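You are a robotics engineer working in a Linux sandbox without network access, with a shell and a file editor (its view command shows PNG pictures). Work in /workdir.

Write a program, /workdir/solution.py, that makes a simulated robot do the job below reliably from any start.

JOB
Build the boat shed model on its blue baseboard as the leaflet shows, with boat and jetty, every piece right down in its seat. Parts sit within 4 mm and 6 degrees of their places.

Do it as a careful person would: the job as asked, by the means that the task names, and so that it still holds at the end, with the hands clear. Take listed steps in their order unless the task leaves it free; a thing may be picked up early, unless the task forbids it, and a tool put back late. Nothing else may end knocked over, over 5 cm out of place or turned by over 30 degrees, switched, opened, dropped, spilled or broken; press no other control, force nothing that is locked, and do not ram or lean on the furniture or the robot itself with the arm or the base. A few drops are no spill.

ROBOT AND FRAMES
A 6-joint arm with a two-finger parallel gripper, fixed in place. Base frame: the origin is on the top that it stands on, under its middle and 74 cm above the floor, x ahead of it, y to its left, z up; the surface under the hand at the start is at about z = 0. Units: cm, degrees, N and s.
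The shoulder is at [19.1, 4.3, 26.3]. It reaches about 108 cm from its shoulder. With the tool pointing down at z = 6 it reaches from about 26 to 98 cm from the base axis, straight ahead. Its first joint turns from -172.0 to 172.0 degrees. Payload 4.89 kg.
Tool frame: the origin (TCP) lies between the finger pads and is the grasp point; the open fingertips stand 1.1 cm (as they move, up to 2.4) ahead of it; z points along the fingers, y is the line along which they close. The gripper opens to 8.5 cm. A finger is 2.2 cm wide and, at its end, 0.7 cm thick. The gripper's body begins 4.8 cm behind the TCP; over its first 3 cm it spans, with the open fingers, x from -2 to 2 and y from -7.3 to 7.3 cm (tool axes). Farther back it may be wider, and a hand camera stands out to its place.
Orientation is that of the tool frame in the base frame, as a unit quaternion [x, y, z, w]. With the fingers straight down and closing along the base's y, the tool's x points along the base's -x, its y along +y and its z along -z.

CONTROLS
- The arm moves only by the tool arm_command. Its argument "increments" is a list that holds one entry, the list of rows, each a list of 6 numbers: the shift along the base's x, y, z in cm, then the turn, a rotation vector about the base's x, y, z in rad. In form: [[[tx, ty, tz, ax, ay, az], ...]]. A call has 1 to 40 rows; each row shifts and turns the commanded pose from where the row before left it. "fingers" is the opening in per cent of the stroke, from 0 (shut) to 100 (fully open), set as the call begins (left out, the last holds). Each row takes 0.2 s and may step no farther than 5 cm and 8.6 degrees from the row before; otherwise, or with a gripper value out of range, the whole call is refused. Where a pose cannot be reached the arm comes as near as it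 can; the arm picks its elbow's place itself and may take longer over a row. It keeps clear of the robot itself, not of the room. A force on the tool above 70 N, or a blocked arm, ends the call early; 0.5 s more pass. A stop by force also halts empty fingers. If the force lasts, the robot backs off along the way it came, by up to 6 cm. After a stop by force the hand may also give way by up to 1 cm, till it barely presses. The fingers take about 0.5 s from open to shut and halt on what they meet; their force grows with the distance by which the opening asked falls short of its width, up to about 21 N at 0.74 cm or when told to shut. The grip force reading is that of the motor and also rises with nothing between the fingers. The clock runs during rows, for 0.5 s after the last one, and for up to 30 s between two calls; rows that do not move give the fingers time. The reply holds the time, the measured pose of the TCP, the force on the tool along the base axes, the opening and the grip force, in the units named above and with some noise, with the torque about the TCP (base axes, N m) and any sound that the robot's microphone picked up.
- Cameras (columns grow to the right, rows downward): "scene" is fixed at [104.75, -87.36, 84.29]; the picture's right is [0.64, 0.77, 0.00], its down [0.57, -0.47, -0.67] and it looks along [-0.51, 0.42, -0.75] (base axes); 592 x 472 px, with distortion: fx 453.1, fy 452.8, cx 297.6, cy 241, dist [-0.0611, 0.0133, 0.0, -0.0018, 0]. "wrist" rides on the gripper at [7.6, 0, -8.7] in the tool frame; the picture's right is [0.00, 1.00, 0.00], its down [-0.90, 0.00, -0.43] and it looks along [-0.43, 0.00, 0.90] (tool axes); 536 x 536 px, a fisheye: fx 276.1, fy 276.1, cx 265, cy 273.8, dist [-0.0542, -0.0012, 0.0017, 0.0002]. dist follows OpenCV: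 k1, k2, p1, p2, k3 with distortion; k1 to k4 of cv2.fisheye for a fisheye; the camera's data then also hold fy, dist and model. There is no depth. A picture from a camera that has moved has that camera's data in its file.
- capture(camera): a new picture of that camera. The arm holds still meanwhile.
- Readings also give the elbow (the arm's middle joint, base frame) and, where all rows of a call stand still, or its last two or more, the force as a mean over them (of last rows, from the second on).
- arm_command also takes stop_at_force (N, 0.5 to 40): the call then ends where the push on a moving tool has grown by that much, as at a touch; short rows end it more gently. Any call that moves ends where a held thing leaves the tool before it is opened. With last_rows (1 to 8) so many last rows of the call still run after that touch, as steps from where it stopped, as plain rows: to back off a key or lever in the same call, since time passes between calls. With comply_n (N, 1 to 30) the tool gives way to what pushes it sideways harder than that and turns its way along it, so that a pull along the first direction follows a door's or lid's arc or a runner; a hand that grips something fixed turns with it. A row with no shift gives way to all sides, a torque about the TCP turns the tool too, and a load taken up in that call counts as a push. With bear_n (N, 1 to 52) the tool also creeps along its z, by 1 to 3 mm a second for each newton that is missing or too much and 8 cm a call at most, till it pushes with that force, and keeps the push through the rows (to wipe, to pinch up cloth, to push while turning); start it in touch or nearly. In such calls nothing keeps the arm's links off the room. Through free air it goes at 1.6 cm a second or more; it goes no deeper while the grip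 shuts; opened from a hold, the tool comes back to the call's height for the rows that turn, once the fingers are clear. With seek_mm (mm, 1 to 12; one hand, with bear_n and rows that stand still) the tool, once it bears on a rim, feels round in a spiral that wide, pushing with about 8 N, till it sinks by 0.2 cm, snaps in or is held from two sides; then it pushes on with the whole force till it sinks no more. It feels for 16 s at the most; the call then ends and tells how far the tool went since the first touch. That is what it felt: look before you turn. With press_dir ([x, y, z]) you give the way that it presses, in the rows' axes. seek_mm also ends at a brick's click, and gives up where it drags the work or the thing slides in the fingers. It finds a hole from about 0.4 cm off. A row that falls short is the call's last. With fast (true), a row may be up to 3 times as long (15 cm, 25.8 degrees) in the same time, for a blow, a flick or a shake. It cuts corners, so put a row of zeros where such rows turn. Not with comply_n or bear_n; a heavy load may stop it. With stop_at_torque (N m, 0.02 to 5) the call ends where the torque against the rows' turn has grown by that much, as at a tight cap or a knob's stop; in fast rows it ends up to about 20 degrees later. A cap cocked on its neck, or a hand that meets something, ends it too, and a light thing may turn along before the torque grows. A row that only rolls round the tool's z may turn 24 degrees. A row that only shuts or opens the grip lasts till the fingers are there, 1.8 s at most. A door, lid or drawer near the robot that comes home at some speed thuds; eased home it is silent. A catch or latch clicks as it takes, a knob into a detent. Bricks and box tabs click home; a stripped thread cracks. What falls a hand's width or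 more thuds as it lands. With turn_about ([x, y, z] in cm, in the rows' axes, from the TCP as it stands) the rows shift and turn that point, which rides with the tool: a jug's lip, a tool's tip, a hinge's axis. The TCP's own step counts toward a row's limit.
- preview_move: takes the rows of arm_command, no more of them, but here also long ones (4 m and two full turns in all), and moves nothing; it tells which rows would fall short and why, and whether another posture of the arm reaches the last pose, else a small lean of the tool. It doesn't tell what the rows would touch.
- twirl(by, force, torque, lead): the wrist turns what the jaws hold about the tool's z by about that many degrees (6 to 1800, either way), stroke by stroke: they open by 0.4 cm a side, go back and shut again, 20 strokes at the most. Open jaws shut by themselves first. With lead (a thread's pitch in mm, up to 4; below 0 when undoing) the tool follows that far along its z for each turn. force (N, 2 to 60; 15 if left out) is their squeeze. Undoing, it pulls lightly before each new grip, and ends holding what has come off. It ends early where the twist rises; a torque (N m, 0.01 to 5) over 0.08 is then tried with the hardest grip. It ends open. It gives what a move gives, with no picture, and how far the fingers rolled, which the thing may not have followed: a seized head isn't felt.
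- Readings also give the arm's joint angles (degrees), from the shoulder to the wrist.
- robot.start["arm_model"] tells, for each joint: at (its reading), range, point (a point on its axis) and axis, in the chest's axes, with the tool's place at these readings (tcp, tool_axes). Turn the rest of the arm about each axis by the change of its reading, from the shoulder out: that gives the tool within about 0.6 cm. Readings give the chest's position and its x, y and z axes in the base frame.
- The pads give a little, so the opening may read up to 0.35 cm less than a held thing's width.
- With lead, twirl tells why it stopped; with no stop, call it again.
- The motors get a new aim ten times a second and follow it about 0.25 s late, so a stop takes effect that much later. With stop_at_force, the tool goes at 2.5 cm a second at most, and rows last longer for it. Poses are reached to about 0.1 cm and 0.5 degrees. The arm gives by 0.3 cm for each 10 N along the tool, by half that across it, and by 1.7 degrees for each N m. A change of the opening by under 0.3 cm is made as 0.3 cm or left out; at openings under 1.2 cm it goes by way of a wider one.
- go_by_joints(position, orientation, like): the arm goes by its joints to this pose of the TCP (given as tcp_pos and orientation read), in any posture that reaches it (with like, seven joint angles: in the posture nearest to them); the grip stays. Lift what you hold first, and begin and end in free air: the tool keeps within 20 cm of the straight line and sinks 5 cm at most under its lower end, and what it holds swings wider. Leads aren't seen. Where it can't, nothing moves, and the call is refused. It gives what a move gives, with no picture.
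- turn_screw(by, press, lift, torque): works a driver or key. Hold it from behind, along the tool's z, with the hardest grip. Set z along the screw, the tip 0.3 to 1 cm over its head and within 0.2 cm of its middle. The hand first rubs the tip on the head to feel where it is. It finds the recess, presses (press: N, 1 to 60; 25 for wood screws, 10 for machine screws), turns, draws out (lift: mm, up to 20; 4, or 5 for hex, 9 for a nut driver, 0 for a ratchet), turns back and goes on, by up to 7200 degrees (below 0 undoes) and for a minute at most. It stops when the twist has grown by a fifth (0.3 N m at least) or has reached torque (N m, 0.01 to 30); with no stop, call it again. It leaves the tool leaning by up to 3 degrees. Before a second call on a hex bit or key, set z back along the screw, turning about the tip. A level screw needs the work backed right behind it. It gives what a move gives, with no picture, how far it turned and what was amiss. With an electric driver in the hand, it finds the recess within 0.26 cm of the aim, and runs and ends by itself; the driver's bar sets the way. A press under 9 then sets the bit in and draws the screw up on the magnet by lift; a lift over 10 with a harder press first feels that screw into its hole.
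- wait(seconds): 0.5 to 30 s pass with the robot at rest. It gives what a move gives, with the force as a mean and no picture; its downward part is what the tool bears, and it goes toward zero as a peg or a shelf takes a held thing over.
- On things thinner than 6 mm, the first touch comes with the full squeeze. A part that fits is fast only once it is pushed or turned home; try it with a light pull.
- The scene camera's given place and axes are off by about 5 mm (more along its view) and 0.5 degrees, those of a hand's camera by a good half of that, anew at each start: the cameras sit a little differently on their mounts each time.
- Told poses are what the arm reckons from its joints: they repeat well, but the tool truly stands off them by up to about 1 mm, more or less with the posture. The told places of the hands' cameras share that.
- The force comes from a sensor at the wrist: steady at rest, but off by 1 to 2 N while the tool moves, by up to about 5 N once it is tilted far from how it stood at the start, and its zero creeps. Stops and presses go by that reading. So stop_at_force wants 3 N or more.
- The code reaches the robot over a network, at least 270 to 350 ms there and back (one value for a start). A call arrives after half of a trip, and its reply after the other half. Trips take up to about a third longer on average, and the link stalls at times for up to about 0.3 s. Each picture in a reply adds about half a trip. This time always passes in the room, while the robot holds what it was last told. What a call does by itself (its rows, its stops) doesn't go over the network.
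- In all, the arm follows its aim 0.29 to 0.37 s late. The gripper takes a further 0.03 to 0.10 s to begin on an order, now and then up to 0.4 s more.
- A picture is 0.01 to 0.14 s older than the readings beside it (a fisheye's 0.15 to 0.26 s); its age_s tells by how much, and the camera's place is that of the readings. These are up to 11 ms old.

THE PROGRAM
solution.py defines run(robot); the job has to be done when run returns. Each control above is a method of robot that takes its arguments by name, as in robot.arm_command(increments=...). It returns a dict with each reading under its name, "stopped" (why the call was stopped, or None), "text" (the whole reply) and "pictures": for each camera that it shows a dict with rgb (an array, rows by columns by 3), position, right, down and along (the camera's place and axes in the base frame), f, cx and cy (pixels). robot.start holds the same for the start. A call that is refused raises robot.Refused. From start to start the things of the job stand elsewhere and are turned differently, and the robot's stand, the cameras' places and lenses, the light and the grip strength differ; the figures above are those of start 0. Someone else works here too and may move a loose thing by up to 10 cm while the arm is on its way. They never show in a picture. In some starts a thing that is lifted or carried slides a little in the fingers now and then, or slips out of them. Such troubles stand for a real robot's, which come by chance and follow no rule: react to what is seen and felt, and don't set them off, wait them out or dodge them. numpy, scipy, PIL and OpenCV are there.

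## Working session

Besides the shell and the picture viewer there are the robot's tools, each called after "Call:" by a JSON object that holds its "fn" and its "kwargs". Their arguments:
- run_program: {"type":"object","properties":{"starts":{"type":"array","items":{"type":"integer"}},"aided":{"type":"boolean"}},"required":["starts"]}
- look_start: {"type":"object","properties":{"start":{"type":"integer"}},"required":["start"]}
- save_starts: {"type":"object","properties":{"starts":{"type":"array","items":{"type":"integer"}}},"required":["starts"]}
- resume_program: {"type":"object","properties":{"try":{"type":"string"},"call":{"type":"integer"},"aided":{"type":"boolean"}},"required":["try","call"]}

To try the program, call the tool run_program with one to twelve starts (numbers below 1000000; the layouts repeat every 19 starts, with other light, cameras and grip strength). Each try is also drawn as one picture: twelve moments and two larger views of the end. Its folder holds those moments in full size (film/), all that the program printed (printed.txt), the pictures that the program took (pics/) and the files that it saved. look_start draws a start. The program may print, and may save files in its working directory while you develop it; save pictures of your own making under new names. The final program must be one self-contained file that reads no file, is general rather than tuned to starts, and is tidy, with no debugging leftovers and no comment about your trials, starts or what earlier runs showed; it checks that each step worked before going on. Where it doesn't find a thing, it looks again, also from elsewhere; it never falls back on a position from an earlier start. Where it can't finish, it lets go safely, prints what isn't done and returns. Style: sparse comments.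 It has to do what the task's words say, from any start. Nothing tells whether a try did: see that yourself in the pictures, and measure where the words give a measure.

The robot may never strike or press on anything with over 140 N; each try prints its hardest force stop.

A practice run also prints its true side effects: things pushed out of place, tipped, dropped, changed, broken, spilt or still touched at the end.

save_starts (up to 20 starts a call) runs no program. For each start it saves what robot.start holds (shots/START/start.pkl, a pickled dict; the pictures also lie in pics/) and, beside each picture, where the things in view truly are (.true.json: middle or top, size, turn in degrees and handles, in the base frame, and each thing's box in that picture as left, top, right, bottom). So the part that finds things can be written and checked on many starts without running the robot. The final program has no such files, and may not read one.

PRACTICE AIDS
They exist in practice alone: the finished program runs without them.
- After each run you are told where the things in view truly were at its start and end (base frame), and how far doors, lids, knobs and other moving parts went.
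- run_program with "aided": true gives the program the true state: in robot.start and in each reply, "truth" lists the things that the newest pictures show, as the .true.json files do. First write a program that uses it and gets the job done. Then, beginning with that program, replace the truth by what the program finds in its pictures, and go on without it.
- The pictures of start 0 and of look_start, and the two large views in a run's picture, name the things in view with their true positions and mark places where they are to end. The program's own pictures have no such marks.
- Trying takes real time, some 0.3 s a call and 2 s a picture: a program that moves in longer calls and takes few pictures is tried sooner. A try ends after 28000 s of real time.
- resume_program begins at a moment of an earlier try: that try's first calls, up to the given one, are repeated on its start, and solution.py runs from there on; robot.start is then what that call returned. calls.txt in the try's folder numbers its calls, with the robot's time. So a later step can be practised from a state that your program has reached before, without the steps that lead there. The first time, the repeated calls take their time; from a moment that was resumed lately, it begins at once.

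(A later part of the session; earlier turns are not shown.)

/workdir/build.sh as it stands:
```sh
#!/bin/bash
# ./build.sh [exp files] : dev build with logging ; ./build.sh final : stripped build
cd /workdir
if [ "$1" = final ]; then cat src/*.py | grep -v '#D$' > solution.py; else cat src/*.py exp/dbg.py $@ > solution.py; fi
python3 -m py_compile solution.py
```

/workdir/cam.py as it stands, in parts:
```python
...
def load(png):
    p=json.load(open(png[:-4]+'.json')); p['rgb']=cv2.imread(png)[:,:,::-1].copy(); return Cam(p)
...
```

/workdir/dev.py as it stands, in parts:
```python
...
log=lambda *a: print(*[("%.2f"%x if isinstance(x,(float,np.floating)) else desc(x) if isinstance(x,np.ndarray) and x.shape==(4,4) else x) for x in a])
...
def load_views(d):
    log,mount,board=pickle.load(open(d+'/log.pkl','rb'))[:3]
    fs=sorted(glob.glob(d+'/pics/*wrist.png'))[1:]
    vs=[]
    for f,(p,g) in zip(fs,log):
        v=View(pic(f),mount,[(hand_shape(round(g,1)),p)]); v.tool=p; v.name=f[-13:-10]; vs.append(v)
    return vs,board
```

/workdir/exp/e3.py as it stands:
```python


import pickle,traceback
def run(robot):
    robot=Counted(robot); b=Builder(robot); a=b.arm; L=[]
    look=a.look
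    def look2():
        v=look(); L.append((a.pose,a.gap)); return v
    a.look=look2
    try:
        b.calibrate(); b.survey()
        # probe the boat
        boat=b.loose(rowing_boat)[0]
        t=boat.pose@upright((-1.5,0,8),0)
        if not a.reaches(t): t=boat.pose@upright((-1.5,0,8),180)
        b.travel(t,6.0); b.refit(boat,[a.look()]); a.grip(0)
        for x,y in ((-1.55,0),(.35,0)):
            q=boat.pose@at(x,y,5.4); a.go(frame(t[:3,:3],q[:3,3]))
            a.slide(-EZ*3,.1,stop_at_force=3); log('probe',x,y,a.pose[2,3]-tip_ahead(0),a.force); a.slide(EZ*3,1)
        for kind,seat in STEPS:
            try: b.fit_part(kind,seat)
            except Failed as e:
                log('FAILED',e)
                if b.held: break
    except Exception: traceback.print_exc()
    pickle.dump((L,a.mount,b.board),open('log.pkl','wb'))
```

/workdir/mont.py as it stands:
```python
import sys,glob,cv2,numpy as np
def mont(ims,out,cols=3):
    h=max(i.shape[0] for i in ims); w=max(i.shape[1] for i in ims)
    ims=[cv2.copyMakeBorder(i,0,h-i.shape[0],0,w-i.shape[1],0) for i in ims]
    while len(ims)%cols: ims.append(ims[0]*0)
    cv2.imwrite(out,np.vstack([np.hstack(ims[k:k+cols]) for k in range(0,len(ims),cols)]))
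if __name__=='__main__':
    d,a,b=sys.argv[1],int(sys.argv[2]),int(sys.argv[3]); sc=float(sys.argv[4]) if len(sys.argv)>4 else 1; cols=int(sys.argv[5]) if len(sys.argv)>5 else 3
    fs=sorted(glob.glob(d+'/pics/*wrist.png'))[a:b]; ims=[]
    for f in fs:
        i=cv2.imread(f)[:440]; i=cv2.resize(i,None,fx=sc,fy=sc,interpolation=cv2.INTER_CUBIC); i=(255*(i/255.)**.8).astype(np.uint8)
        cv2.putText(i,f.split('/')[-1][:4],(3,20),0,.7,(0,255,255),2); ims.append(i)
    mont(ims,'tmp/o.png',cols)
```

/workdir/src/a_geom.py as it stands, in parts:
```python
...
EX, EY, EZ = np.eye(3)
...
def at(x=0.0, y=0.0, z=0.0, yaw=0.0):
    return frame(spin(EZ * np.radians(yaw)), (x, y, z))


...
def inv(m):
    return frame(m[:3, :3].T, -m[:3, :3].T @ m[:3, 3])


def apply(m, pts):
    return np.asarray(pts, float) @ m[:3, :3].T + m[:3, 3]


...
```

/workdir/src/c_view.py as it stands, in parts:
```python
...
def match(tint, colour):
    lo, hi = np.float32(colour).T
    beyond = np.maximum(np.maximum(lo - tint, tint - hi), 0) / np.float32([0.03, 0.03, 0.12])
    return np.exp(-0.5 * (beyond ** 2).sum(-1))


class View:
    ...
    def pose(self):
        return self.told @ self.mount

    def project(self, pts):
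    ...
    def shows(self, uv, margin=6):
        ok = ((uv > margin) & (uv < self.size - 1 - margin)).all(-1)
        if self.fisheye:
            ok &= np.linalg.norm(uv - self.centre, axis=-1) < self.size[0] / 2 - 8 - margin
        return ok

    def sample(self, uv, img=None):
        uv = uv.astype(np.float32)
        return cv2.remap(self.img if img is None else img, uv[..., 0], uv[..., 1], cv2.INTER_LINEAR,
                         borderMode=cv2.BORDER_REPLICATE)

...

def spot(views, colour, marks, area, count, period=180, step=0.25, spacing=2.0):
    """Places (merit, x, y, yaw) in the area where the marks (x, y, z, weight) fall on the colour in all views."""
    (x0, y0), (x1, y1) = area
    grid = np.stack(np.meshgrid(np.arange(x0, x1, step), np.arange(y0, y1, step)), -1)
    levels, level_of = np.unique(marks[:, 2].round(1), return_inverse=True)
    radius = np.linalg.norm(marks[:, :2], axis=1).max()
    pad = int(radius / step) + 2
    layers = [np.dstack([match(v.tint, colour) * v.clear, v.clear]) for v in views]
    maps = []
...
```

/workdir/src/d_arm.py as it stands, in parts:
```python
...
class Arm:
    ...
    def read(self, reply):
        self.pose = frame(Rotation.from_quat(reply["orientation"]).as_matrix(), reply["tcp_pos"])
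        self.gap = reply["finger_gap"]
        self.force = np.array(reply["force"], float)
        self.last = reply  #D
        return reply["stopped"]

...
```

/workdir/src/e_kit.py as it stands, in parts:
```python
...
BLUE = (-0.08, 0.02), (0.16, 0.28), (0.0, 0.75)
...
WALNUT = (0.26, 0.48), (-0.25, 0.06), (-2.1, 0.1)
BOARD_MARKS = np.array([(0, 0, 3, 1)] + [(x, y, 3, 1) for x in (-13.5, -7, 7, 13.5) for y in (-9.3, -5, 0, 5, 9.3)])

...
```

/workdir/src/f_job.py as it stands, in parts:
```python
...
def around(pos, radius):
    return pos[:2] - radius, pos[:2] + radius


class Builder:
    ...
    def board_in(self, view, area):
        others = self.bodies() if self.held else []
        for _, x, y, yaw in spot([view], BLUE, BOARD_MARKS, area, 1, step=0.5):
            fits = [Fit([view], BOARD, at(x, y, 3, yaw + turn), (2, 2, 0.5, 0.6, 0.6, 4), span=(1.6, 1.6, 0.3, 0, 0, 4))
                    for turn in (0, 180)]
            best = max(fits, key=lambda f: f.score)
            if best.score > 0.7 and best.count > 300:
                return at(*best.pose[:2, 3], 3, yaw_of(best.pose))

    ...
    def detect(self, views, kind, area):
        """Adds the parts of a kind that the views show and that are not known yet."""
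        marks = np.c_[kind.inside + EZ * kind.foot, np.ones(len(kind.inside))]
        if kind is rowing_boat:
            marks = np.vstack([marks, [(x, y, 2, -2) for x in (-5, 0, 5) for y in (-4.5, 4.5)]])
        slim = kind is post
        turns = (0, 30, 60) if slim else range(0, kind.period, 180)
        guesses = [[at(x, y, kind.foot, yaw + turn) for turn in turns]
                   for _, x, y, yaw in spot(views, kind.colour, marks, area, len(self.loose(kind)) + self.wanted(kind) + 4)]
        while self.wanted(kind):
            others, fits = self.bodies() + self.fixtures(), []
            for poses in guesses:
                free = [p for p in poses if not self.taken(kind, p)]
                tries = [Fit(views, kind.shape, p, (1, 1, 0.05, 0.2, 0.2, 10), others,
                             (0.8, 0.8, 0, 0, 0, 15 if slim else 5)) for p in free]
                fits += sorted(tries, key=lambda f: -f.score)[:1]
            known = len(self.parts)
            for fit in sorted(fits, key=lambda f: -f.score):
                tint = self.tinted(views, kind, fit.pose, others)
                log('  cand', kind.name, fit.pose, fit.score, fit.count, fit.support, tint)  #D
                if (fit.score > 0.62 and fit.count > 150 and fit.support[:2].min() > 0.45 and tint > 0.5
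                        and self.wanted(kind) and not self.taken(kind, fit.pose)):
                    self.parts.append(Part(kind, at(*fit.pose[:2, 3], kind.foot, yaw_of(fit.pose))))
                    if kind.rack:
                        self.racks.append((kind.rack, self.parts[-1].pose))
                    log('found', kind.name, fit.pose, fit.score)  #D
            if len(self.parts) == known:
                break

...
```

```bash
cd /workdir; cut -c1-150 runs/007_start8/log.txt | head -70; python3 mont.py runs/007_start8 6 14 .75 4
```

```text
  19 #11 calib [34.55 -49.56 3.04 | yaw 130.5 tilt 0.0 -0.1] 0.27 [-0.01 -0.07 -0.12  0.   -0.   -0.  ]
  49 #26   cand truss [19.39 -34.97 0.48 | yaw 45.0 tilt 0.1 0.0] 0.78 1129 [0.92 0.8  0.67 0.93 0.87 0.87] 0.98
  49 #26 found truss [19.39 -34.97 0.48 | yaw 45.0 tilt 0.1 0.0] 0.78
  49 #26   cand truss [11.60 -27.21 0.44 | yaw 45.0 tilt -0.0 0.0] 0.77 962 [0.86 0.75 0.8  0.86 0.81 0.78] 0.96
  49 #26 found truss [11.60 -27.21 0.44 | yaw 45.0 tilt -0.0 0.0] 0.77
  49 #26   cand truss [15.47 -31.07 0.45 | yaw 45.1 tilt 0.4 -0.3] 0.75 1116 [0.93 0.73 0.75 0.79 0.86 0.8 ] 0.97
  49 #26 found truss [15.47 -31.07 0.45 | yaw 45.1 tilt 0.4 -0.3] 0.75
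  49 #26   cand truss [48.27 -39.16 0.12 | yaw 140.5 tilt -0.4 -1.0] 0.44 1727 [0.26 0.46 0.34 0.3  0.24 0.46] 0.84
  49 #26   cand truss [46.58 -28.01 0.31 | yaw 132.8 tilt -0.4 -0.2] 0.40 1787 [0.2  0.45 0.37 0.23 0.27 0.47] 0.63
  49 #26   cand truss [40.69 -32.96 0.31 | yaw 140.7 tilt -0.3 -0.8] 0.35 1692 [0.13 0.39 0.27 0.26 0.12 0.34] 0.65
  49 #26   cand truss [15.35 -24.14 0.50 | yaw 32.7 tilt 0.2 -0.3] 0.33 1065 [0.4  0.31 0.28 0.38 0.29 0.29] 0.60
  50 #26   cand beam [48.96 -30.12 0.05 | yaw 132.8 tilt -0.1 -0.1] 0.97 1404 [0.8  0.99 1.   0.99 1.   0.97] 0.95
  50 #26 found beam [48.96 -30.12 0.05 | yaw 132.8 tilt -0.1 -0.1] 0.97
  50 #26   cand beam [45.92 -36.86 -0.06 | yaw 140.5 tilt -0.1 -0.3] 0.84 1404 [0.89 0.84 0.94 0.99 0.95 0.83] 0.93
  50 #26 found beam [45.92 -36.86 -0.06 | yaw 140.5 tilt -0.1 -0.3] 0.84
  50 #26   cand beam [47.95 -29.04 0.07 | yaw 132.9 tilt -0.1 -0.2] 0.81 1404 [0.25 0.89 0.84 0.88 0.72 0.78] 0.95
  50 #26   cand beam [54.20 -35.80 0.08 | yaw 132.9 tilt -0.0 -0.2] 0.55 1477 [0.09 0.64 0.57 0.64 0.39 0.47] 0.65
  50 #26   cand beam [54.84 -44.14 -0.06 | yaw 140.9 tilt -0.4 -0.0] 0.46 1533 [0.33 0.5  0.42 0.56 0.42 0.47] 0.44
  50 #26   cand beam [46.92 -110.72 0.03 | yaw 178.0 tilt -0.0 0.0] 0.23 612 [0.21 0.23 0.24 0.22 0.12 0.13] 0.39
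  51 #26   cand purlin [22.27 -20.08 0.12 | yaw 132.1 tilt -0.6 -0.5] 0.98 745 [0.98 0.98 1.   1.   1.   0.95] 1.00
  51 #26 found purlin [22.27 -20.08 0.12 | yaw 132.1 tilt -0.6 -0.5] 0.98
  51 #26   cand purlin [27.92 -13.34 0.11 | yaw 134.0 tilt -0.1 -0.1] 0.87 1027 [0.86 0.89 0.92 0.99 0.92 0.87] 0.99
  51 #26 found purlin [27.92 -13.34 0.11 | yaw 134.0 tilt -0.1 -0.1] 0.87
  51 #26   cand purlin [26.35 -15.95 0.13 | yaw 135.1 tilt 0.2 0.1] 0.83 1025 [0.82 0.84 0.91 0.99 0.92 0.84] 0.98
  51 #26 found purlin [26.35 -15.95 0.13 | yaw 135.1 tilt 0.2 0.1] 0.83
  51 #26   cand purlin [26.38 -11.73 0.06 | yaw 134.0 tilt -0.1 -0.1] 0.75 1013 [0.19 0.81 0.81 0.93 0.65 0.69] 0.91
  51 #26   cand purlin [67.91 -66.68 0.05 | yaw -3.5 tilt 0.2 -0.0] 0.26 1696 [0.26 0.24 0.31 0.25 0.3  0.23] 0.38
  51 #26   cand purlin [67.15 -68.90 -0.06 | yaw 7.9 tilt -0.0 -0.0] 0.24 1753 [0.39 0.21 0.23 0.2  0.26 0.25] 0.42
  52 #26   cand door wall [58.62 -62.13 0.53 | yaw 135.0 tilt 0.1 -0.0] 0.77 1919 [0.87 0.76 0.94 0.85 0.91 0.8 ] 0.88
  52 #26 found door wall [58.62 -62.13 0.53 | yaw 135.0 tilt 0.1 -0.0] 0.77
  52 #26   cand door wall [65.04 -54.29 0.44 | yaw 134.4 tilt -0.6 -0.2] 0.56 1422 [0.61 0.56 0.63 0.69 0.55 0.5 ] 0.65
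  52 #26   cand door wall [28.15 -105.50 0.52 | yaw 137.7 tilt 0.0 -0.2] 0.41 427 [0.44 0.39 0.42 0.43 0.55 0.4 ] 0.76
  52 #26   cand door wall [25.81 -101.11 0.48 | yaw 137.9 tilt 0.1 0.0] 0.35 362 [0.23 0.42 0.49 0.5  0.24 0.42] 1.00
  52 #26   cand door wall [29.63 -106.09 0.49 | yaw 126.0 tilt 0.0 0.1] 0.33 335 [0.39 0.31 0.33 0.35 0.46 0.31] 0.83
  53 #26   cand window wall [65.73 -55.10 0.54 | yaw 135.2 tilt -0.2 -0.1] 0.80 1139 [0.72 0.86 0.85 0.95 0.77 0.84] 0.89
  53 #26 found window wall [65.73 -55.10 0.54 | yaw 135.2 tilt -0.2 -0.1] 0.80
  53 #26   cand window wall [62.16 -58.64 0.61 | yaw 135.0 tilt 0.0 0.2] 0.76 1056 [0.71 0.81 0.84 0.88 0.7  0.86] 0.82
  53 #26 found window wall [62.16 -58.64 0.61 | yaw 135.0 tilt 0.0 0.2] 0.76
  53 #26   cand window wall [25.51 -101.51 0.49 | yaw 138.1 tilt 0.0 0.0] 0.43 288 [0.42 0.44 0.48 0.59 0.39 0.41] 1.00
  53 #26   cand window wall [32.59 -108.62 0.50 | yaw 141.5 tilt -0.1 -0.0] 0.37 286 [0.28 0.45 0.46 0.43 0.41 0.44] 0.71
  53 #26   cand window wall [29.53 -105.98 0.48 | yaw 127.7 tilt -0.0 -0.0] 0.32 310 [0.27 0.36 0.39 0.39 0.27 0.27] 0.92
  56 #26   cand post [49.25 -64.94 0.37 | yaw 44.7 tilt 0.2 0.0] 0.82 1670 [0.83 0.85 0.77 0.84 0.85 0.85] 1.00
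  56 #26 found post [49.25 -64.94 0.37 | yaw 44.7 tilt 0.2 0.0] 0.82
  56 #26   cand post [49.22 -71.69 0.39 | yaw 44.5 tilt -0.1 0.2] 0.81 1445 [0.84 0.84 0.72 0.82 0.87 0.82] 1.00
  56 #26 found post [49.22 -71.69 0.39 | yaw 44.5 tilt -0.1 0.2] 0.81
  56 #26   cand post [55.89 -71.54 0.40 | yaw 43.6 tilt 0.1 -0.1] 0.79 1556 [0.81 0.8  0.71 0.85 0.82 0.76] 0.99
  56 #26 found post [55.89 -71.54 0.40 | yaw 43.6 tilt 0.1 -0.1] 0.79
  56 #26   cand post [52.53 -74.99 0.39 | yaw 43.4 tilt 0.0 0.2] 0.78 1402 [0.84 0.82 0.7  0.87 0.86 0.87] 1.00
  56 #26 found post [52.53 -74.99 0.39 | yaw 43.4 tilt 0.0 0.2] 0.78
  56 #26   cand post [52.60 -68.27 0.40 | yaw 44.6 tilt -0.0 0.1] 0.75 1639 [0.79 0.81 0.72 0.82 0.81 0.83] 1.00
  56 #26 found post [52.60 -68.27 0.40 | yaw 44.6 tilt -0.0 0.1] 0.75
  56 #26   cand post [45.91 -68.40 0.37 | yaw 45.7 tilt -0.1 0.4] 0.75 1190 [0.79 0.72 0.68 0.71 0.86 0.73] 0.97
  56 #26 found post [45.91 -68.40 0.37 | yaw 45.7 tilt -0.1 0.4] 0.75
  57 #26   cand jetty [72.55 -67.62 0.03 | yaw 0.3 tilt 0.1 -0.4] 0.87 1197 [0.92 0.86 0.85 0.84 0.9  0.87] 1.00
  57 #26 found jetty [72.55 -67.62 0.03 | yaw 0.3 tilt 0.1 -0.4] 0.87
  57 #26   cand jetty [20.25 -16.47 -0.11 | yaw 132.2 tilt 0.0 0.0] 0.51 606 [0.13 0.63 0.2  0.65 0.12 0.63] 0.36
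  57 #26   cand jetty [49.13 -110.03 -0.02 | yaw 176.2 tilt -0.0 -0.0] 0.33 669 [0.25 0.36 0.38 0.34 0.28 0.23] 0.54
  57 #26   cand jetty [48.48 -106.88 -0.04 | yaw 126.3 tilt 0.1 -0.0] 0.31 645 [0.18 0.31 0.35 0.32 0.18 0.28] 0.57
  57 #26   cand jetty [51.58 -107.15 0.04 | yaw 49.2 tilt 0.0 -0.0] 0.26 633 [0.16 0.25 0.27 0.25 0.11 0.23] 0.52
  58 #26   cand boat [16.62 -106.85 -0.00 | yaw -38.0 tilt -0.1 -0.0] 0.48 370 [0.53 0.48 0.48 0.52 0.51 0.48] 0.44
  58 #26   cand boat [6.71 -98.05 -0.03 | yaw 131.8 tilt 0.0 -0.0] 0.44 423 [0.25 0.46 0.45 0.44 0.39 0.39] 0.97
  58 #26   cand boat [6.75 -57.14 0.04 | yaw -70.3 tilt -0.0 -0.0] 0.38 718 [0.23 0.4  0.39 0.5  0.38 0.43] 0.96
  58 #26   cand boat [11.41 -70.49 0.03 | yaw -105.8 tilt -0.0 -0.0] 0.30 491 [0.24 0.32 0.31 0.34 0.27 0.3 ] 0.94
  58 #26   cand boat [17.82 8.02 -0.00 | yaw 162.4 tilt -0.0 -0.0] 0.17 521 [0.36 0.18 0.15 0.19 0.23 0.24] 0.96
  76 #34   cand boat [2.76 -94.21 -0.01 | yaw 135.4 tilt 0.0 0.0] 0.37 639 [0.06 0.42 0.41 0.38 0.34 0.36] 0.97
  76 #34   cand boat [-2.82 -46.77 0.06 | yaw 165.9 tilt -0.0 -0.0] 0.37 733 [0.36 0.36 0.31 0.31 0.35 0.37] 0.91
  76 #34   cand boat [5.88 -55.08 0.02 | yaw 102.9 tilt -0.0 -0.1] 0.35 883 [0.23 0.38 0.35 0.46 0.33 0.35] 0.90
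  76 #34   cand boat [-23.97 -56.23 -0.00 | yaw 174.6 tilt -0.0 -0.0] 0.33 332 [0.16 0.41 0.17 0.43 0.09 0.4 ] 1.00
  76 #34   cand boat [16.89 9.31 0.00 | yaw 165.9 tilt -0.0 -0.0] 0.16 575 [0.37 0.13 0.12 0.12 0.18 0.14] 0.97
 106 #47   cand boat [-3.16 -45.24 -0.07 | yaw 1.3 tilt -0.0 0.0] 0.33 1058 [0.36 0.36 0.3  0.37 0.34 0.39] 0.88
```

View /workdir/tmp/o.png

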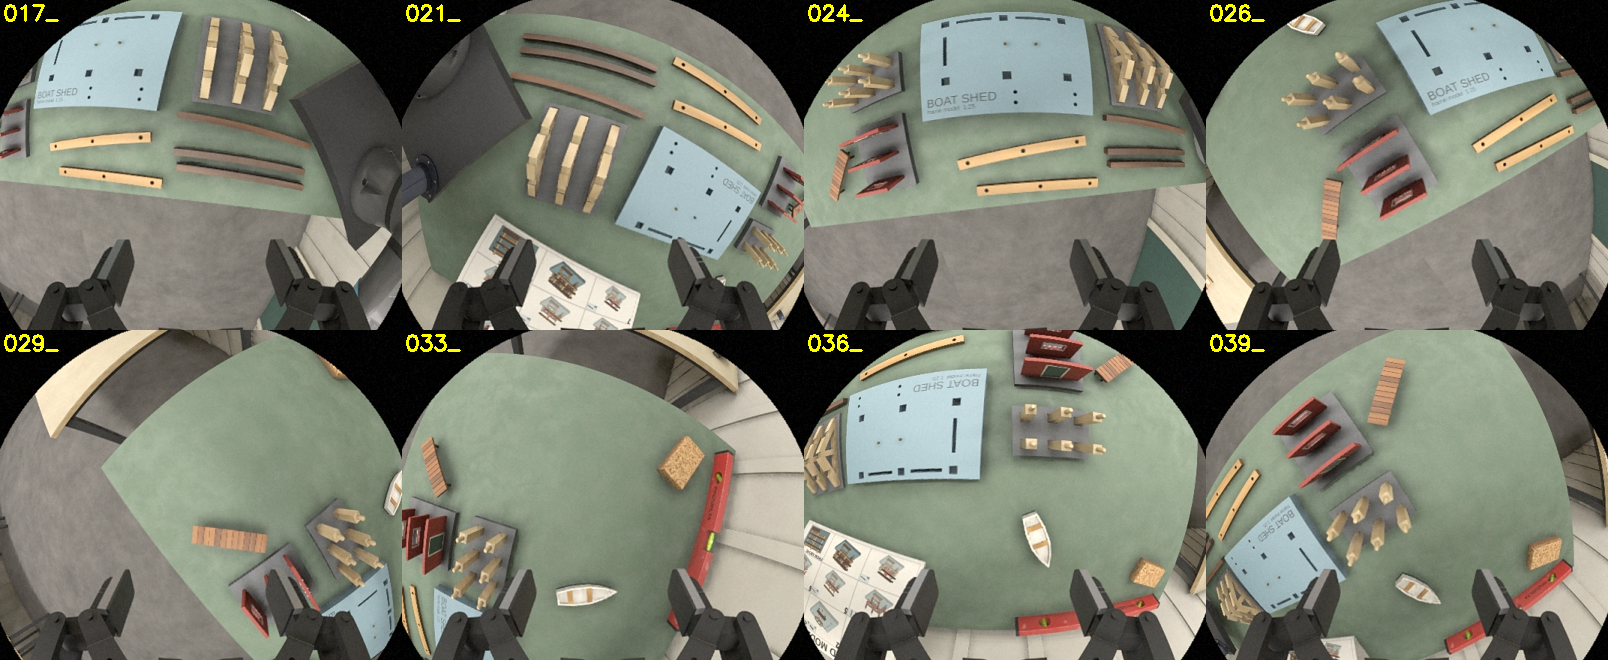

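```bash
cd /workdir; python3 - <<'E'
s=open('src/c_view.py').read()
i=s.index('def spot(')
s=s[:i]+'''def colour_maps(views, colour, grid, levels):
    """For each height and each place of the grid: how well the views agree that the colour is there."""
    layers = [np.dstack([match(v.tint, colour) * v.clear, v.clear]) for v in views]
    maps = []
    for z in levels:
        pts = np.dstack([grid, np.full(grid.shape[:2], z)])
        total = 0
        for view, layer in zip(views, layers):
            uv = view.project(pts)
            weight = view.shows(uv, 1) * (30 / np.linalg.norm(pts - view.pose[:3, 3], axis=2)) ** 2
            total = total + view.sample(uv, layer) * weight[..., None]
        maps.append(((total[..., 0] + 0.002) / (total[..., 1] + 0.008)) ** 2)
    return np.float32(maps)


def spot(views, marks, area, count, period=180, step=0.25, spacing=2.0):
    """Places (merit, x, y, yaw) in the area where each set of marks (colour, points) falls on its colour."""
    (x0, y0), (x1, y1) = area
    grid = np.stack(np.meshgrid(np.arange(x0, x1, step), np.arange(y0, y1, step)), -1)
    radius = max(np.linalg.norm(pts[:, :2], axis=1).max() for _, pts in marks)
    pad, sets = int(radius / step) + 2, []
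    for colour, pts in marks:
        levels, level_of = np.unique(pts[:, 2].round(1), return_inverse=True)
        maps = np.pad(colour_maps(views, colour, grid, levels), ((0, 0), (pad, pad), (pad, pad)))
        sets.append((pts, level_of, maps))
    own, level_of, maps = sets[0]
    near = ndimage.maximum_filter(maps[level_of[0]], int(2 * np.linalg.norm(own[0, :2]) / step) + 7)
    rows, cols = np.nonzero(near[pad:-pad, pad:-pad] > 0.15)
    if not len(rows):
        return []
    flat = (rows + pad) * maps.shape[2] + cols + pad
    best, best_yaw = np.zeros(len(flat)), np.zeros(len(flat))
    for yaw in np.arange(0, period, np.degrees(1.5 * step / radius) if radius > 1 else period):
        merit = 1
        for pts, level_of, maps in sets:
            cells = np.rint(apply(at(yaw=yaw), pts)[:, :2] / step).astype(int)
            hops = (level_of * maps.shape[1] + cells[:, 1]) * maps.shape[2] + cells[:, 0]
            merit = merit * sum(maps.ravel()[flat + hop] for hop in hops) / len(hops)
        best_yaw[merit > best] = yaw
        best = np.maximum(best, merit)
    xy, found = grid[rows, cols], []
    while len(found) < count and best.max() > 0.15:
        top = best.max()
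        tied = np.flatnonzero((best > top - 0.02) & (np.linalg.norm(xy - xy[best.argmax()], axis=1) < spacing))
        k = tied[np.linalg.norm(xy[tied] - xy[tied].mean(0), axis=1).argmin()]
        found.append((float(top), *xy[k], best_yaw[k]))
        local = apply(inv(at(*xy[k], 0, best_yaw[k])), np.c_[xy, np.zeros(len(xy))])
        best[(np.abs(local[:, :2]) < np.abs(own[:, :2]).max(0) + spacing / 2).all(1)] = 0
        best[tied] = 0
    return found
'''
open('src/c_view.py','w').write(s)
s=open('src/e_kit.py').read()
s=s.replace('''BOARD_MARKS = np.array([(0, 0, 3, 1)] + [(x, y, 3, 1) for x in (-13.5, -7, 7, 13.5) for y in (-9.3, -5, 0, 5, 9.3)])''',
'''GROUND = (-0.08, 0.06), (-0.06, 0.28), (-0.7, 0.75)
BOARD_MARKS = [(BLUE, np.array([(0, 0, 3)] + [(x, y, 3) for x in (-13.5, -7, 7, 13.5) for y in (-9.3, -5, 0, 5, 9.3)]))]''')
open('src/e_kit.py','w').write(s)
s=open('src/f_job.py').read()
s=s.replace('BLUE, BOARD_MARKS','BOARD_MARKS')
s=s.replace('''        marks = np.c_[kind.inside + EZ * kind.foot, np.ones(len(kind.inside))]
        if kind is rowing_boat:
            marks = np.vstack([marks, [(x, y, 2, -2) for x in (-5, 0, 5) for y in (-4.5, 4.5)]])
''','''        marks = [(kind.colour, kind.inside + EZ * kind.foot)]
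        if kind is rowing_boat:
            marks.append((GROUND, np.array([(x, y, kind.foot) for x in (-5, 0, 5) for y in (-4.5, 4.5)])))
''').replace('spot(views, kind.colour, marks','spot(views, marks')
s=s.replace("log('  cand', kind.name, fit.pose, fit.score, fit.count, fit.support, tint)  #D","if fit.score > 0.5: log('  cand', kind.name, fit.pose, fit.score, fit.count, fit.support[:2], tint)  #D")
open('src/f_job.py','w').write(s)
E
cat > t12.py <<'E'
from dev import *
class R: pass
r=R(); r.start=pickle.load(open('shots/8/start.pkl','rb')); b=Builder(r)
vs,b.board=load_views('runs/007_start8')
b.detect(vs[5:12],rowing_boat,around(b.board[:3,3],62))
E
python3 t12.py; ./build.sh exp/e3.py
```

```text
  cand boat pos [ 35.095 -83.505   0.053] yaw -113.32 tilt [-0.1   0.16] 0.93 682 [0.914 0.94 ] 0.87
found boat pos [ 35.095 -83.505   0.053] yaw -113.32 tilt [-0.1   0.16] 0.93
```

Call:
{"fn": "run_program", "kwargs": {"starts": [8], "aided": true}}

```text
start 8: the program ran to its end; ended at 761 s after 290 calls; force stops 0; side effects: shed truss is still touched; picture: runs/008_start8/film.png
truly, at the start (base frame, cm): boat shed baseboard middle [34.6, -49.6, 1.9], turned 130.0 degrees; model post middle [52.6, -75.0, 6.2], turned 135.0 degrees; model post middle [49.2, -71.7, 6.2], turned 135.0 degrees; model post middle [45.9, -68.4, 6.2], turned 135.0 degrees; model post middle [56.0, -71.6, 6.2], turned 135.0 degrees; model post middle [52.6, -68.3, 6.2], turned 135.0 degrees; model post middle [49.3, -65.0, 6.2], turned 135.0 degrees; model window wall middle [65.8, -55.1, 4.7], turned 135.0 degrees; model window wall middle [62.2, -58.7, 4.7], turned 135.0 degrees; model door wall middle [58.7, -62.2, 4.7], turned 135.0 degrees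; model rowing boat middle [35.1, -83.6, 1.2], turned -113.0 degrees; model jetty middle [72.6, -67.7, 1.9], turned -180.0 degrees; model wall beam middle [49.0, -30.1, 0.6], turned 133.0 degrees; model wall beam middle [46.0, -36.9, 0.6], turned 140.0 degrees; model roof truss middle [19.5, -35.0, 3.8], turned 135.0 degrees; model roof truss middle [15.6, -31.1, 3.8], turned 135.0 degrees
truly, at the end (base frame, cm): boat shed baseboard middle [36.2, -53.3, 1.9], turned 142.0 degrees; model post middle [30.4, -44.5, 6.8], turned 142.0 degrees; model post middle [45.8, -57.3, 8.0], turned 53.0 degrees; model post middle [33.0, -61.6, 7.4], turned 141.0 degrees; model post middle [38.3, -50.5, 6.8], turned 142.0 degrees; model post middle [15.1, -49.7, 0.7], turned 79.0 degrees; model post middle [38.8, -66.2, 6.9], turned 52.0 degrees; model window wall middle [65.8, -55.1, 4.7], turned 135.0 degrees; model window wall middle [27.3, -57.3, 6.6], turned 142.0 degrees; model door wall middle [42.4, -61.7, 6.9], turned 52.0 degrees; model rowing boat middle [32.0, -53.3, 4.2], turned 142.0 degrees; model jetty middle [35.8, -43.7, 2.9], turned 142.0 degrees; model wall beam middle [38.3, -50.6, 11.1], turned 143.0 degrees; model wall beam middle [29.7, -70.5, 9.7], turned -155.0 degrees; model roof truss middle [38.8, -59.2, 18.1], turned 131.0 degrees; model roof truss middle [15.6, -31.1, 3.8], turned 135.0 degrees
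```

```bash
cd /workdir; grep -v 'cand\|found' runs/008_start8/log.txt | cut -c1-170 | head -75
```

```text
  17 #11 calib [34.56 -49.56 3.03 | yaw 130.4 tilt 0.1 -0.1] 0.27 [-0.   -0.07 -0.12  0.   -0.   -0.  ]
  74 #36 refit boat [0.11 -0.01 0.13 | yaw -0.1 tilt 0.1 -0.0] 0.96 261 [0.95 0.96 1.   0.95 0.96 0.97] 0.82
  77 #39 stopped stopped in row 12: the force on the tool changed by as much as was asked; the commanded pose now lies on the row's line, as far along as the tool got [0.
  77 #39 probe -1.55 0 2.30 [0.3 0.1 0.5]
  80 #42 stopped stopped in row 11: the force on the tool changed by as much as was asked; the commanded pose now lies on the row's line, as far along as the tool got [-0
  80 #42 probe 0.35 0 2.33 [-0.4 -0.5  0.4]
  81 #43 plan jetty ((0, 0, 3.4), np.float64(1.0), 180, -12, 0, 0) 5.40 True
  85 #45 refit jetty [0.09 -0.03 0.06 | yaw 0.1 tilt -0.0 0.0] 0.98 184 [0.98 0.97 1.   0.97 0.99 0.93] 1.00
  89 #49 gripped 3.18 [1.2 0.5 0. ] [-0.01 -0.10 -0.02 | yaw 0.4 tilt -0.2 0.3]
  95 #52   hold [0.03 0.01 0.04 0.08 0.44 0.02] 0.95 152 [0.95 0.93 0.99 0.92 0.99 0.9 ]
  95 #52   board [-0.04 -0.02 -0.01 | yaw 0.0 tilt -0.0 -0.0] 1.00 337 [1. 1. 1. 1. 1. 1.]
  96 #53   aimed [ 0.03 -0.03  1.69  0.03 -0.05  1.7 ]
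  97 #54   hold [-0.04 -0.01  0.03  0.05 -0.09  0.02] 0.97 152 [0.98 0.94 0.99 0.95 1.   0.92]
  97 #54   board [-0.04 0.04 -0.03 | yaw 0.0 tilt -0.0 0.0] 0.96 366 [1.   0.8  0.97 0.98 0.95 0.8 ]
  98 #55   aimed [ 0.01 -0.02  1.66  0.01 -0.01  1.72]
 102 #56 stopped stopped in row 27: the force on the tool changed by as much as was asked; the commanded pose now lies on the row's line, as far along as the tool got [ 0
 102 #56   down 4 [-0.04  0.01 -0.81 -0.04  0.02 -0.75] [ 0.5 -0.5  0.9] 
 104 #57 stopped stopped in row 5: the force on the tool changed by as much as was asked; the commanded pose now lies on the row's line, as far along as the tool got [ 0.
 104 #57   down 10 [-0.05  0.01 -0.84 -0.05  0.03 -0.77] [ 0.6 -0.4  1.3] 
 105 #58   down 20 [-0.07  0.01 -0.86 -0.07  0.02 -0.77] [-0.2  1.4 11.2] 
 106 #59   hold [ 0.05  0.02 -0.04  0.07  0.5  -0.09] 0.98 152 [0.98 0.96 1.   0.96 1.   0.94]
 106 #59   seated [ 0.02  0.01 -0.78  0.02  0.01 -0.78] [-0.2  1.4 11.2]
 110 #62   board [0.03 -0.03 0.03 | yaw -0.0 tilt -0.0 -0.0] 1.00 390 [1.   0.99 1.   1.   1.   1.  ]
 110 #62   after [6.18 -7.35 -2.02 | yaw 180.0 tilt 0.1 -0.1] 0.98
 110 #62 plan boat ((-0.9, 0, 1.7), np.float64(1.2), 180, 0, 0, 0) 6.00 True
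 113 #64 refit boat [-0.04 0.07 0.01 | yaw -0.0 tilt -0.0 0.0] 0.98 287 [0.99 0.98 0.96 0.98 0.99 0.98] 0.78
 117 #68 gripped 3.74 [-0.2  0.4  0.4] [0.01 -0.07 -0.00 | yaw 0.3 tilt 0.1 0.5]
 123 #71   hold [-0.08  0.03  0.08  0.05 -0.4  -0.12] 0.95 258 [0.96 0.95 0.96 0.96 0.96 0.99]
 123 #71   board [0.07 0.04 0.01 | yaw -0.0 tilt 0.1 0.1] 0.99 322 [0.98 1.   1.   1.   1.   0.99]
 124 #72   aimed [ 0.   -0.02  1.21  0.   -0.04  1.23]
 125 #73   hold [ 0.01  0.01 -0.01  0.03 -0.04  0.03] 0.96 258 [0.98 0.95 0.97 0.96 0.98 0.99]
 125 #73   board [-0.02 0.01 0.02 | yaw 0.0 tilt 0.1 -0.0] 0.99 310 [0.99 0.99 0.99 0.99 1.   0.99]
 126 #74   aimed [-0.   -0.03  1.2  -0.01 -0.05  1.19]
 128 #75 stopped stopped in row 7: the force on the tool changed by as much as was asked; the commanded pose now lies on the row's line, as far along as the tool got [ 0.
 128 #75   down 4 [ 0.01 -0.01  0.74  0.01 -0.03  0.73] [ 0.5 -0.3  0.5] 
 135 #76 stopped stopped in row 4: it sank and bears again, or is held from two sides; the commanded pose is now the measured one [-0.4  0.3  1.6]
 135 #76   seek [ 0.47 -0.03  0.04  0.47 -0.04  0.01] [-0.4  0.3  1.6] time_s: 206.9
tcp_pos: [31.11, -49.27, 5.91]
orientation: [0.907, -0.42, 0.003, 0.007]
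force: [-0.4, 0.3, 1.6]
mean force: [-0.14, 0.34, 6.98]
ft_torque: [-0.03, -0.1, 0.05]
finger_gap: 3.74
grasp_force: 30.9
joint angles: [-76.9, 30.9, 0.0, 115.9, 147.6, 90.2, 152.8]
elbow: [11.59, -21.12, 62.8]
joints allow a turn about the tool's z of: [20.0, -320.0]
the tool went since the first touch: [-0.26, 0.42, -0.71]
chest position: [0.01, -0.0, 26.31]
chest axes: [[1.0, 0.0, 0.0], [0.0, 1.0, 0.0], [0.0, 0.0, 1.0]]
stopped in row 4: it sank and bears again, or is held from two sides; the commanded pose is now the measured one
 136 #77 stopped stopped in row 6: the force on the tool changed by as much as was asked; the commanded pose now lies on the row's line, as far along as the tool got [-0.
 136 #77   down 10 [ 0.46 -0.02  0.04  0.46 -0.03  0.01] [-0.8  0.2  0.8] 
 140 #78   down 20 [ 0.37  0.01 -0.39  0.37  0.   -0.45] [ 0.7  4.3 17.9] 
 141 #79   hold [-0.08 -0.02 -0.43 -0.05 -0.86  0.11] 0.96 256 [1.   0.93 0.98 0.95 1.   1.  ]
 141 #79   seated [ 0.48 -0.01  0.01  0.48 -0.03  0.03] [ 0.7  4.3 17.9]
 145 #82   board [0.03 -0.01 0.01 | yaw -0.0 tilt 0.0 -0.0] 0.99 332 [0.99 0.99 1.   1.   1.   0.99]
 145 #82   after [3.40 2.48 0.07 | yaw -0.1 tilt -0.4 -0.2] 1.00
 145 #82 plan door wall ((0, 0, 6.0), 0, 0, 0, 0.0, 0.0) 2.80 True
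 150 #84 refit door wall [-0.12 -0.03 -0.02 | yaw -0.0 tilt -0.1 -0.0] 0.67 195 [0.99 0.64 0.98 0.62 0.99 0.58] 1.00
 153 #88 gripped 0.59 [0.  0.1 0. ] [0.06 0.02 -0.06 | yaw 0.1 tilt -0.8 -0.2]
 161 #91   hold [ 0.09 -0.04 -0.16  0.24  1.72 -0.04] 0.72 148 [0.79 0.68 0.94 0.82 0.64 0.81]
 161 #91   board [-0.03 -0.02 0.01 | yaw 0.0 tilt -0.1 0.0] 1.00 437 [1. 1. 1. 1. 1. 1.]
 162 #92   aimed [-0.1  -0.14  1.59 -0.09 -0.14  1.64]
 163 #93   hold [ 0.01  0.02 -0.07  0.04  0.6   0.04] 0.74 143 [0.79 0.73 0.95 0.68 0.68 0.82]
 163 #93   board [-0.03 0.02 -0.04 | yaw -0.0 tilt -0.0 -0.0] 1.00 408 [1. 1. 1. 1. 1. 1.]
 164 #94   aimed [0.06 0.1  1.71 0.08 0.1  1.75]
 165 #95 stopped stopped in row 5: the force on the tool changed by as much as was asked; the commanded pose now lies on the row's line, as far along as the tool got [-0.
 165 #95   down 4 [0.05 0.09 1.37 0.06 0.09 1.41] [-0.4  0.   0.9] 
 183 #96   seek [0.06 0.08 0.91 0.   0.08 1.  ] [3.6 3.4 7.4] time_s: 266.6
tcp_pos: [39.01, -58.99, 10.97]
orientation: [0.94, 0.341, -0.012, 0.004]
force: [3.6, 3.4, 7.4]
mean force: [0.89, 0.94, 7.24]
ft_torque: [0.1, -0.12, 0.01]
```

View /workdir/runs/008_start8/film.png

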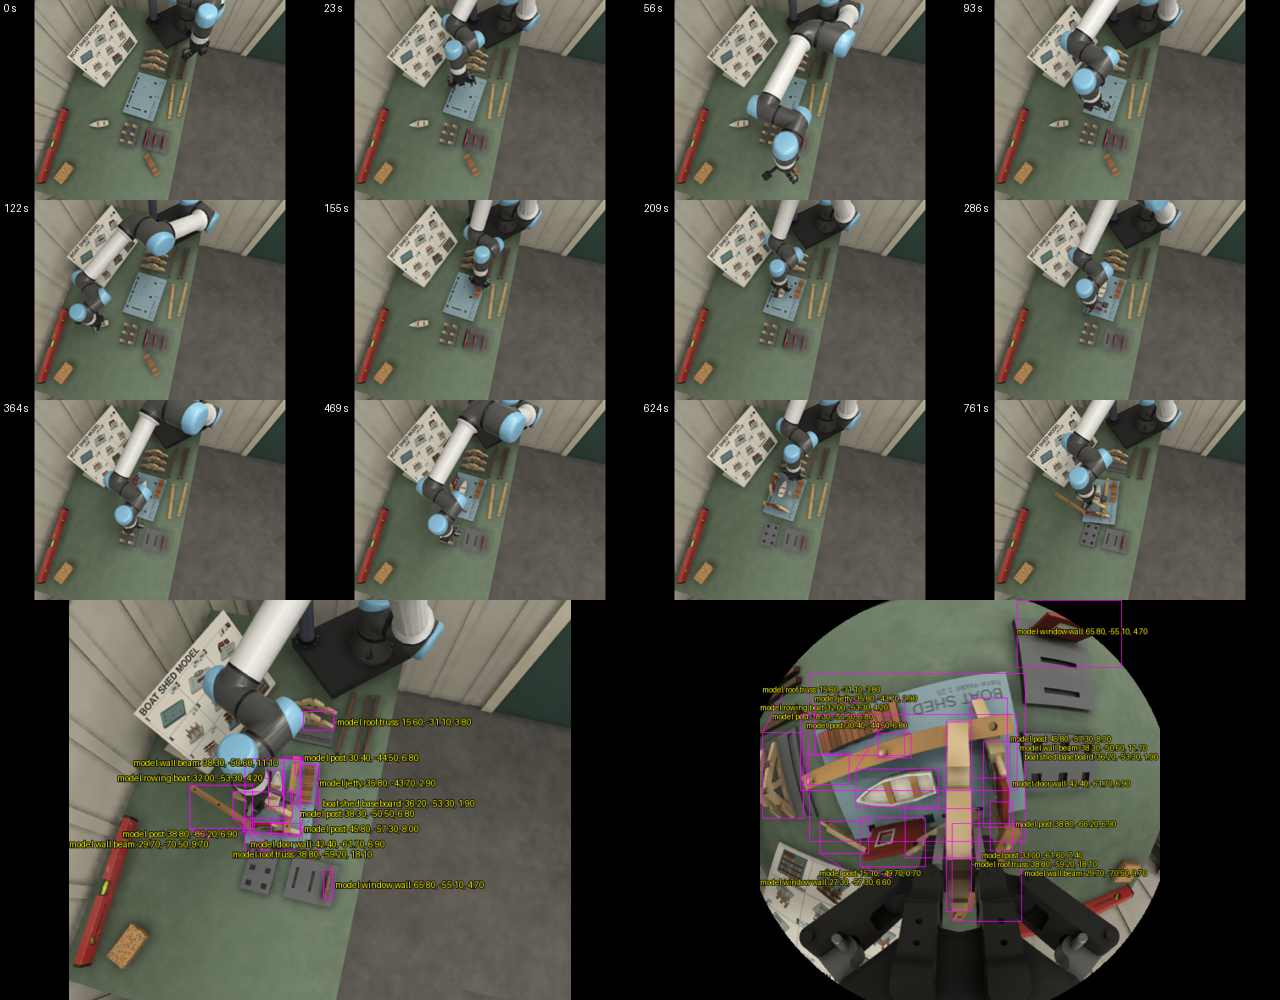

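```bash
cd /workdir; cat > lg.sh <<'E'
#!/bin/bash
# compact log: lg.sh run from to
grep -a '^ *[0-9]* #' $1/log.txt | grep -av 'cand\|found\|stopped stopped in row [0-9]*: the force on the tool changed' | awk -v a=${2:-0} -v b=${3:-99999} '{n=substr($2,2)+0; if(n>=a&&n<=b){$1="";print}}' | sed 's/; the commanded.*//; s/time_s.*//' | cut -c1-${4:-130}
E
chmod +x lg.sh; ./lg.sh runs/008_start8 95 215 | grep -v ' board '
```

```text
 #95 down 4 [0.05 0.09 1.37 0.06 0.09 1.41] [-0.4 0. 0.9]
 #96 seek [0.06 0.08 0.91 0. 0.08 1. ] [3.6 3.4 7.4] 
 #97 down 10 [ 0.08 0.16 0.92 -0.02 0.16 0.98] [ 1.5 -0.2 1.4]
 #98 seek [ 0.07 0.35 0.87 -0.04 0.35 0.97] [3.4 4. 7.4] 
 #99 down 20 [-0.02 0.66 -0.41 -0.05 0.66 -0.39] [-0.9 2.9 22.6]
 #100 hold [-0.06 -0.06 -0.07 -0.3 -1.77 0.3 ] 0.37 155 [0.21 0.4 0.74 0.23 0.33 0.39]
 #100 seated [-0.02 0.66 -0.41 -0.05 0.66 -0.39] [-0.9 2.9 22.6]
 #103 after [-10.12 2.12 0.91 | yaw -90.3 tilt 0.7 -1.7] 0.78
 #103 plan window wall ((0, 0, 6.0), 0, 0, 0, 0.0, 0.0) 2.80 True
 #105 refit window wall [0.54 -0.06 0.04 | yaw 0.5 tilt 0.0 -0.1] 0.77 207 [0.15 0.79 0.05 0.75 0.04 0.83] 0.93
 #105 FAILED lost
 #105 plan window wall ((0, 0, 6.0), 0, 0, 0, 0.0, 0.0) 2.80 True
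 #107 refit window wall [-0.03 -0.08 -0.02 | yaw 0.8 tilt -0.1 0.1] 0.67 207 [0.99 0.64 0.99 0.64 0.99 0.56] 1.00
 #111 gripped 0.59 [0.5 0.2 0.1] [0.06 0.01 0.06 | yaw -0.0 tilt -0.9 -0.1]
 #114 hold [ 0.06 -0.01 -0.07 0.38 1.6 0.86] 0.43 151 [0.77 0.41 0.94 0.5 0.64 0.46]
 #115 aimed [ 0.02 -0.02 1.72 0.02 -0.03 1.72]
 #116 hold [ 0.24 -0.04 -0.29 0.58 3.4 0.47] 0.58 124 [0.99 0.53 0.99 0.64 0.99 0.52]
 #117 aimed [-0.11 -0.01 1.78 -0.11 -0. 1.69]
 #118 down 4 [-0.1 0.01 1.36 -0.11 0.02 1.27] [ 0.1 -0.3 0.2]
 #119 seek [-0.03 0.16 0.91 -0.03 0.11 0.78] [2.6 1. 7.2] 
 #120 down 10 [-0.01 0.1 0.89 -0.01 0.11 0.77] [0.3 0.8 0.3]
 #121 down 20 [0.06 0.1 0.84 0.06 0.13 0.75] [0.4 1.3 1.1]
 #122 hold [ 0.32 0.05 0.02 0.33 -0.58 -0.1 ] 0.56 151 [0.92 0.58 0.65 0.41 0.92 0.52]
 #122 seated [0.31 0.08 0.83 0.31 0.12 0.67] [0.4 1.3 1.1]
 #125 after [5.54 8.37 -0.53 | yaw -0.4 tilt 0.4 1.3] 0.58
 #125 plan post ((0, 0, 7.2), 0, 0, 0, 0.0, 0.0) 2.70 True
 #127 refit post [0.04 -0.02 0.01 | yaw 0.0 tilt 0.0 -0.0] 0.86 187 [0.88 0.99 1. 1. 0.89 0.89] 1.00
 #131 gripped 1.40 [-0.1 -0.6 0.5] [0.02 -0.01 -0.05 | yaw 0.1 tilt -0.1 -0.2]
 #134 hold [-0.01 -0.03 -0.08 0.34 -0.7 0.07] 0.89 143 [0.96 0.84 0.96 0.94 0.99 0.98]
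 #135 aimed [0.01 0.1 2.11 0. 0.1 2.09]
 #136 hold [-0.06 -0.01 0.09 -0.22 1.11 0.01] 0.67 143 [0.9 0.65 0.91 0.57 0.93 0.76]
 #137 aimed [-0.01 0. 2.12 -0. 0. 2.13]
 #138 down 4 [-0.03 -0.02 -0.45 -0.03 -0.02 -0.44] [-0.5 -0.1 0.7]
 #139 down 10 [-0.02 -0.04 -0.45 -0.02 -0.04 -0.44] [-0.6 0.2 0.9]
 #140 down 20 [-0.07 -0.01 -0.48 -0.07 -0.01 -0.47] [-1.7 4.3 17.8]
 #141 hold [ 0.06 -0. -0.01 0.33 -0.04 -0.03] 0.58 116 [0.68 0.55 0.71 0.6 0.58 0.65]
 #141 seated [-0.02 -0.06 -0.47 -0.01 -0.06 -0.46] [-1.7 4.3 17.8]
 #144 after [-9.94 8.64 -2.01 | yaw -90.7 tilt -0.3 -1.0] 0.84
 #144 plan post ((0, 0, 7.2), 0, 0, 0, 0.0, 0.0) 3.60 True
 #146 refit post [0.02 -0.00 0.01 | yaw -1.3 tilt 0.1 0.0] 0.90 188 [0.91 0.99 1. 1. 0.92 0.93] 0.99
 #150 gripped 1.40 [ 0.2 -0.4 0. ] [-0.02 -0.04 -0.03 | yaw 0.2 tilt 0.1 0.2]
 #153 hold [-0.03 -0.02 0.09 0.09 -2.37 0.07] 0.97 145 [0.97 0.95 0.97 0.97 0.99 1. ]
 #154 aimed [-0.13 -0. 2.17 -0.13 0. 2.15]
 #155 hold [ 0.03 0.05 -0.01 -0.14 -3.7 -0.09] 0.92 142 [0.9 0.93 0.97 0.92 0.34 0.95]
 #156 aimed [0.05 0.05 2.08 0.05 0.03 2.08]
 #157 down 4 [0.06 0.02 1.45 0.06 0.01 1.46] [ 2.5 -2.4 2.1]
 #158 seek [0.31 0.03 1.23 0.31 0.02 1.24] [-1. -2.6 7.3] 
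 #159 down 10 [ 0.33 -0.04 1.24 0.33 -0.03 1.26] [-0.1 -1.9 1.5]
 #160 down 20 [ 0.32 -0.11 1.24 0.32 -0.1 1.25] [-0.9 -1.8 1.4]
 #161 hold [-0.2 0.03 0.15 0.72 -4.9 0.08] 0.73 124 [0.83 0.64 0.81 0.74 0.82 0.62]
 #161 seated [-0.57 -0.04 1.16 -0.57 -0.03 1.05] [-0.9 -1.8 1.4]
 #164 after [-0.12 8.58 -0.77 | yaw -1.3 tilt 2.6 -1.1] 0.72
 #164 plan post ((0, 0, 7.2), 0, 0, 0, 0.0, 0.0) 2.70 True
 #166 refit post [0.00 0.01 0.01 | yaw -0.4 tilt 0.0 0.0] 0.89 187 [0.9 0.99 1. 1. 0.9 0.92] 1.00
 #170 gripped 1.40 [ 0.4 -0.1 1. ] [0.01 -0.01 0.06 | yaw -0.2 tilt -0.4 0.6]
 #173 hold [-0.02 -0.01 -0. 0.2 3.96 0.01] 0.98 152 [0.97 0.98 0.99 1. 0.91 0.99]
 #174 aimed [ 0.06 -0.13 2.09 0.06 -0.13 2.1 ]
 #175 hold [ 0.28 -0. 0.09 -0.22 3.77 0.16] 0.89 160 [0.61 0.89 0.45 0.97 0.94 0.98]
 #176 aimed [ 0.05 -0.02 2.05 0.05 -0.03 2.07]
 #177 down 4 [0. 0.01 1.6 0. 0. 1.6 ] [-2.7 2.4 -0.3]
 #178 seek [-0.37 0.02 1.09 -0.37 0.04 1.08] [ 0.5 -2. 6.2] 
 #179 down 10 [-0.34 -0.01 1.1 -0.34 0.01 1.08] [ 0.9 -1.3 1.6]
 #180 down 20 [-0.45 -0.05 1.05 -0.46 -0.03 1.02] [ 1.1 -1.1 1.9]
 #181 hold [ 0.16 -0.02 0.01 -0.56 4.97 0.25] 0.79 151 [0.73 0.71 0.74 0.87 0.73 0.97]
 #181 seated [ 0.42 -0.1 0.99 0.42 -0.09 1.08] [ 1.1 -1.1 1.9]
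 #184 after [10.14 8.43 -1.99 | yaw 0.3 tilt -2.4 -0.1] 0.68
 #184 plan post ((0, 0, 7.2), 0, 0, 0, 0.0, 0.0) 3.60 True
 #186 refit post [0.02 0.04 0.02 | yaw 0.5 tilt -0.0 -0.0] 0.83 187 [0.85 0.99 1. 1. 0.89 0.85] 1.00
 #190 gripped 1.40 [-1.1 -0.5 -0.2] [0.03 0.02 0.01 | yaw -0.2 tilt -0.5 -0.3]
 #193 hold [ 0.26 0. 0.09 -0.6 1.45 -0.22] 0.49 164 [0.28 0.52 0.4 0.49 0.04 0.52]
 #194 aimed [ 0.04 -0. 2.09 0.02 -0. 2.09]
 #195 hold [ 0.28 0.02 0.07 -0.67 1.9 -0.2 ] 0.49 168 [0.44 0.48 0.59 0.48 0.08 0.57]
 #196 aimed [ 0.03 -0.01 2.1 0.04 -0.01 2.1 ]
 #197 down 4 [ 0.05 -0.01 1.18 0.05 -0.01 1.18] [ 0.2 -0.3 1. ]
 #198 down 10 [-0. 0.01 1.13 -0. 0.01 1.13] [ 0. -0.6 1.1]
 #199 down 20 [-0.04 0.18 1.02 -0.04 0.18 1. ] [-0.6 -0.3 1.8]
 #200 hold [ 0.08 -0.01 0.05 -0.79 0.72 -0.07] 0.45 151 [0.31 0.43 0.35 0.48 0.25 0.5 ]
 #200 seated [-0.04 0.18 1.02 -0.04 0.18 1. ] [-0.6 -0.3 1.8]
 #203 after [-10.04 -3.40 -2.93 | yaw -88.8 tilt 0.6 0.9] 0.50
 #203 plan post ((0, 0, 7.2), 0, 0, 0, 0.0, 0.0) 2.70 True
 #205 refit post [0.02 -0.04 0.02 | yaw 1.5 tilt -0.0 -0.0] 0.90 188 [0.93 1. 1. 1. 0.99 0.88] 1.00
 #209 gripped 1.40 [-0.4 0.9 0.4] [-0.03 -0.02 0.00 | yaw -0.2 tilt 0.2 0.5]
 #212 hold [-0.02 0. 0.02 0.17 -0.8 0.02] 0.97 150 [0.97 0.95 0.96 0.99 0.99 1. ]
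 #213 aimed [-0.01 -0.07 2.19 -0.01 -0.07 2.19]
 #214 hold [ 0.03 -0.02 -0.01 0.09 0.04 0.14] 0.95 152 [0.95 0.92 0.92 0.98 1. 0.99]
 #215 aimed [ 0.03 -0. 2.03 0.03 -0.01 2.04]
```

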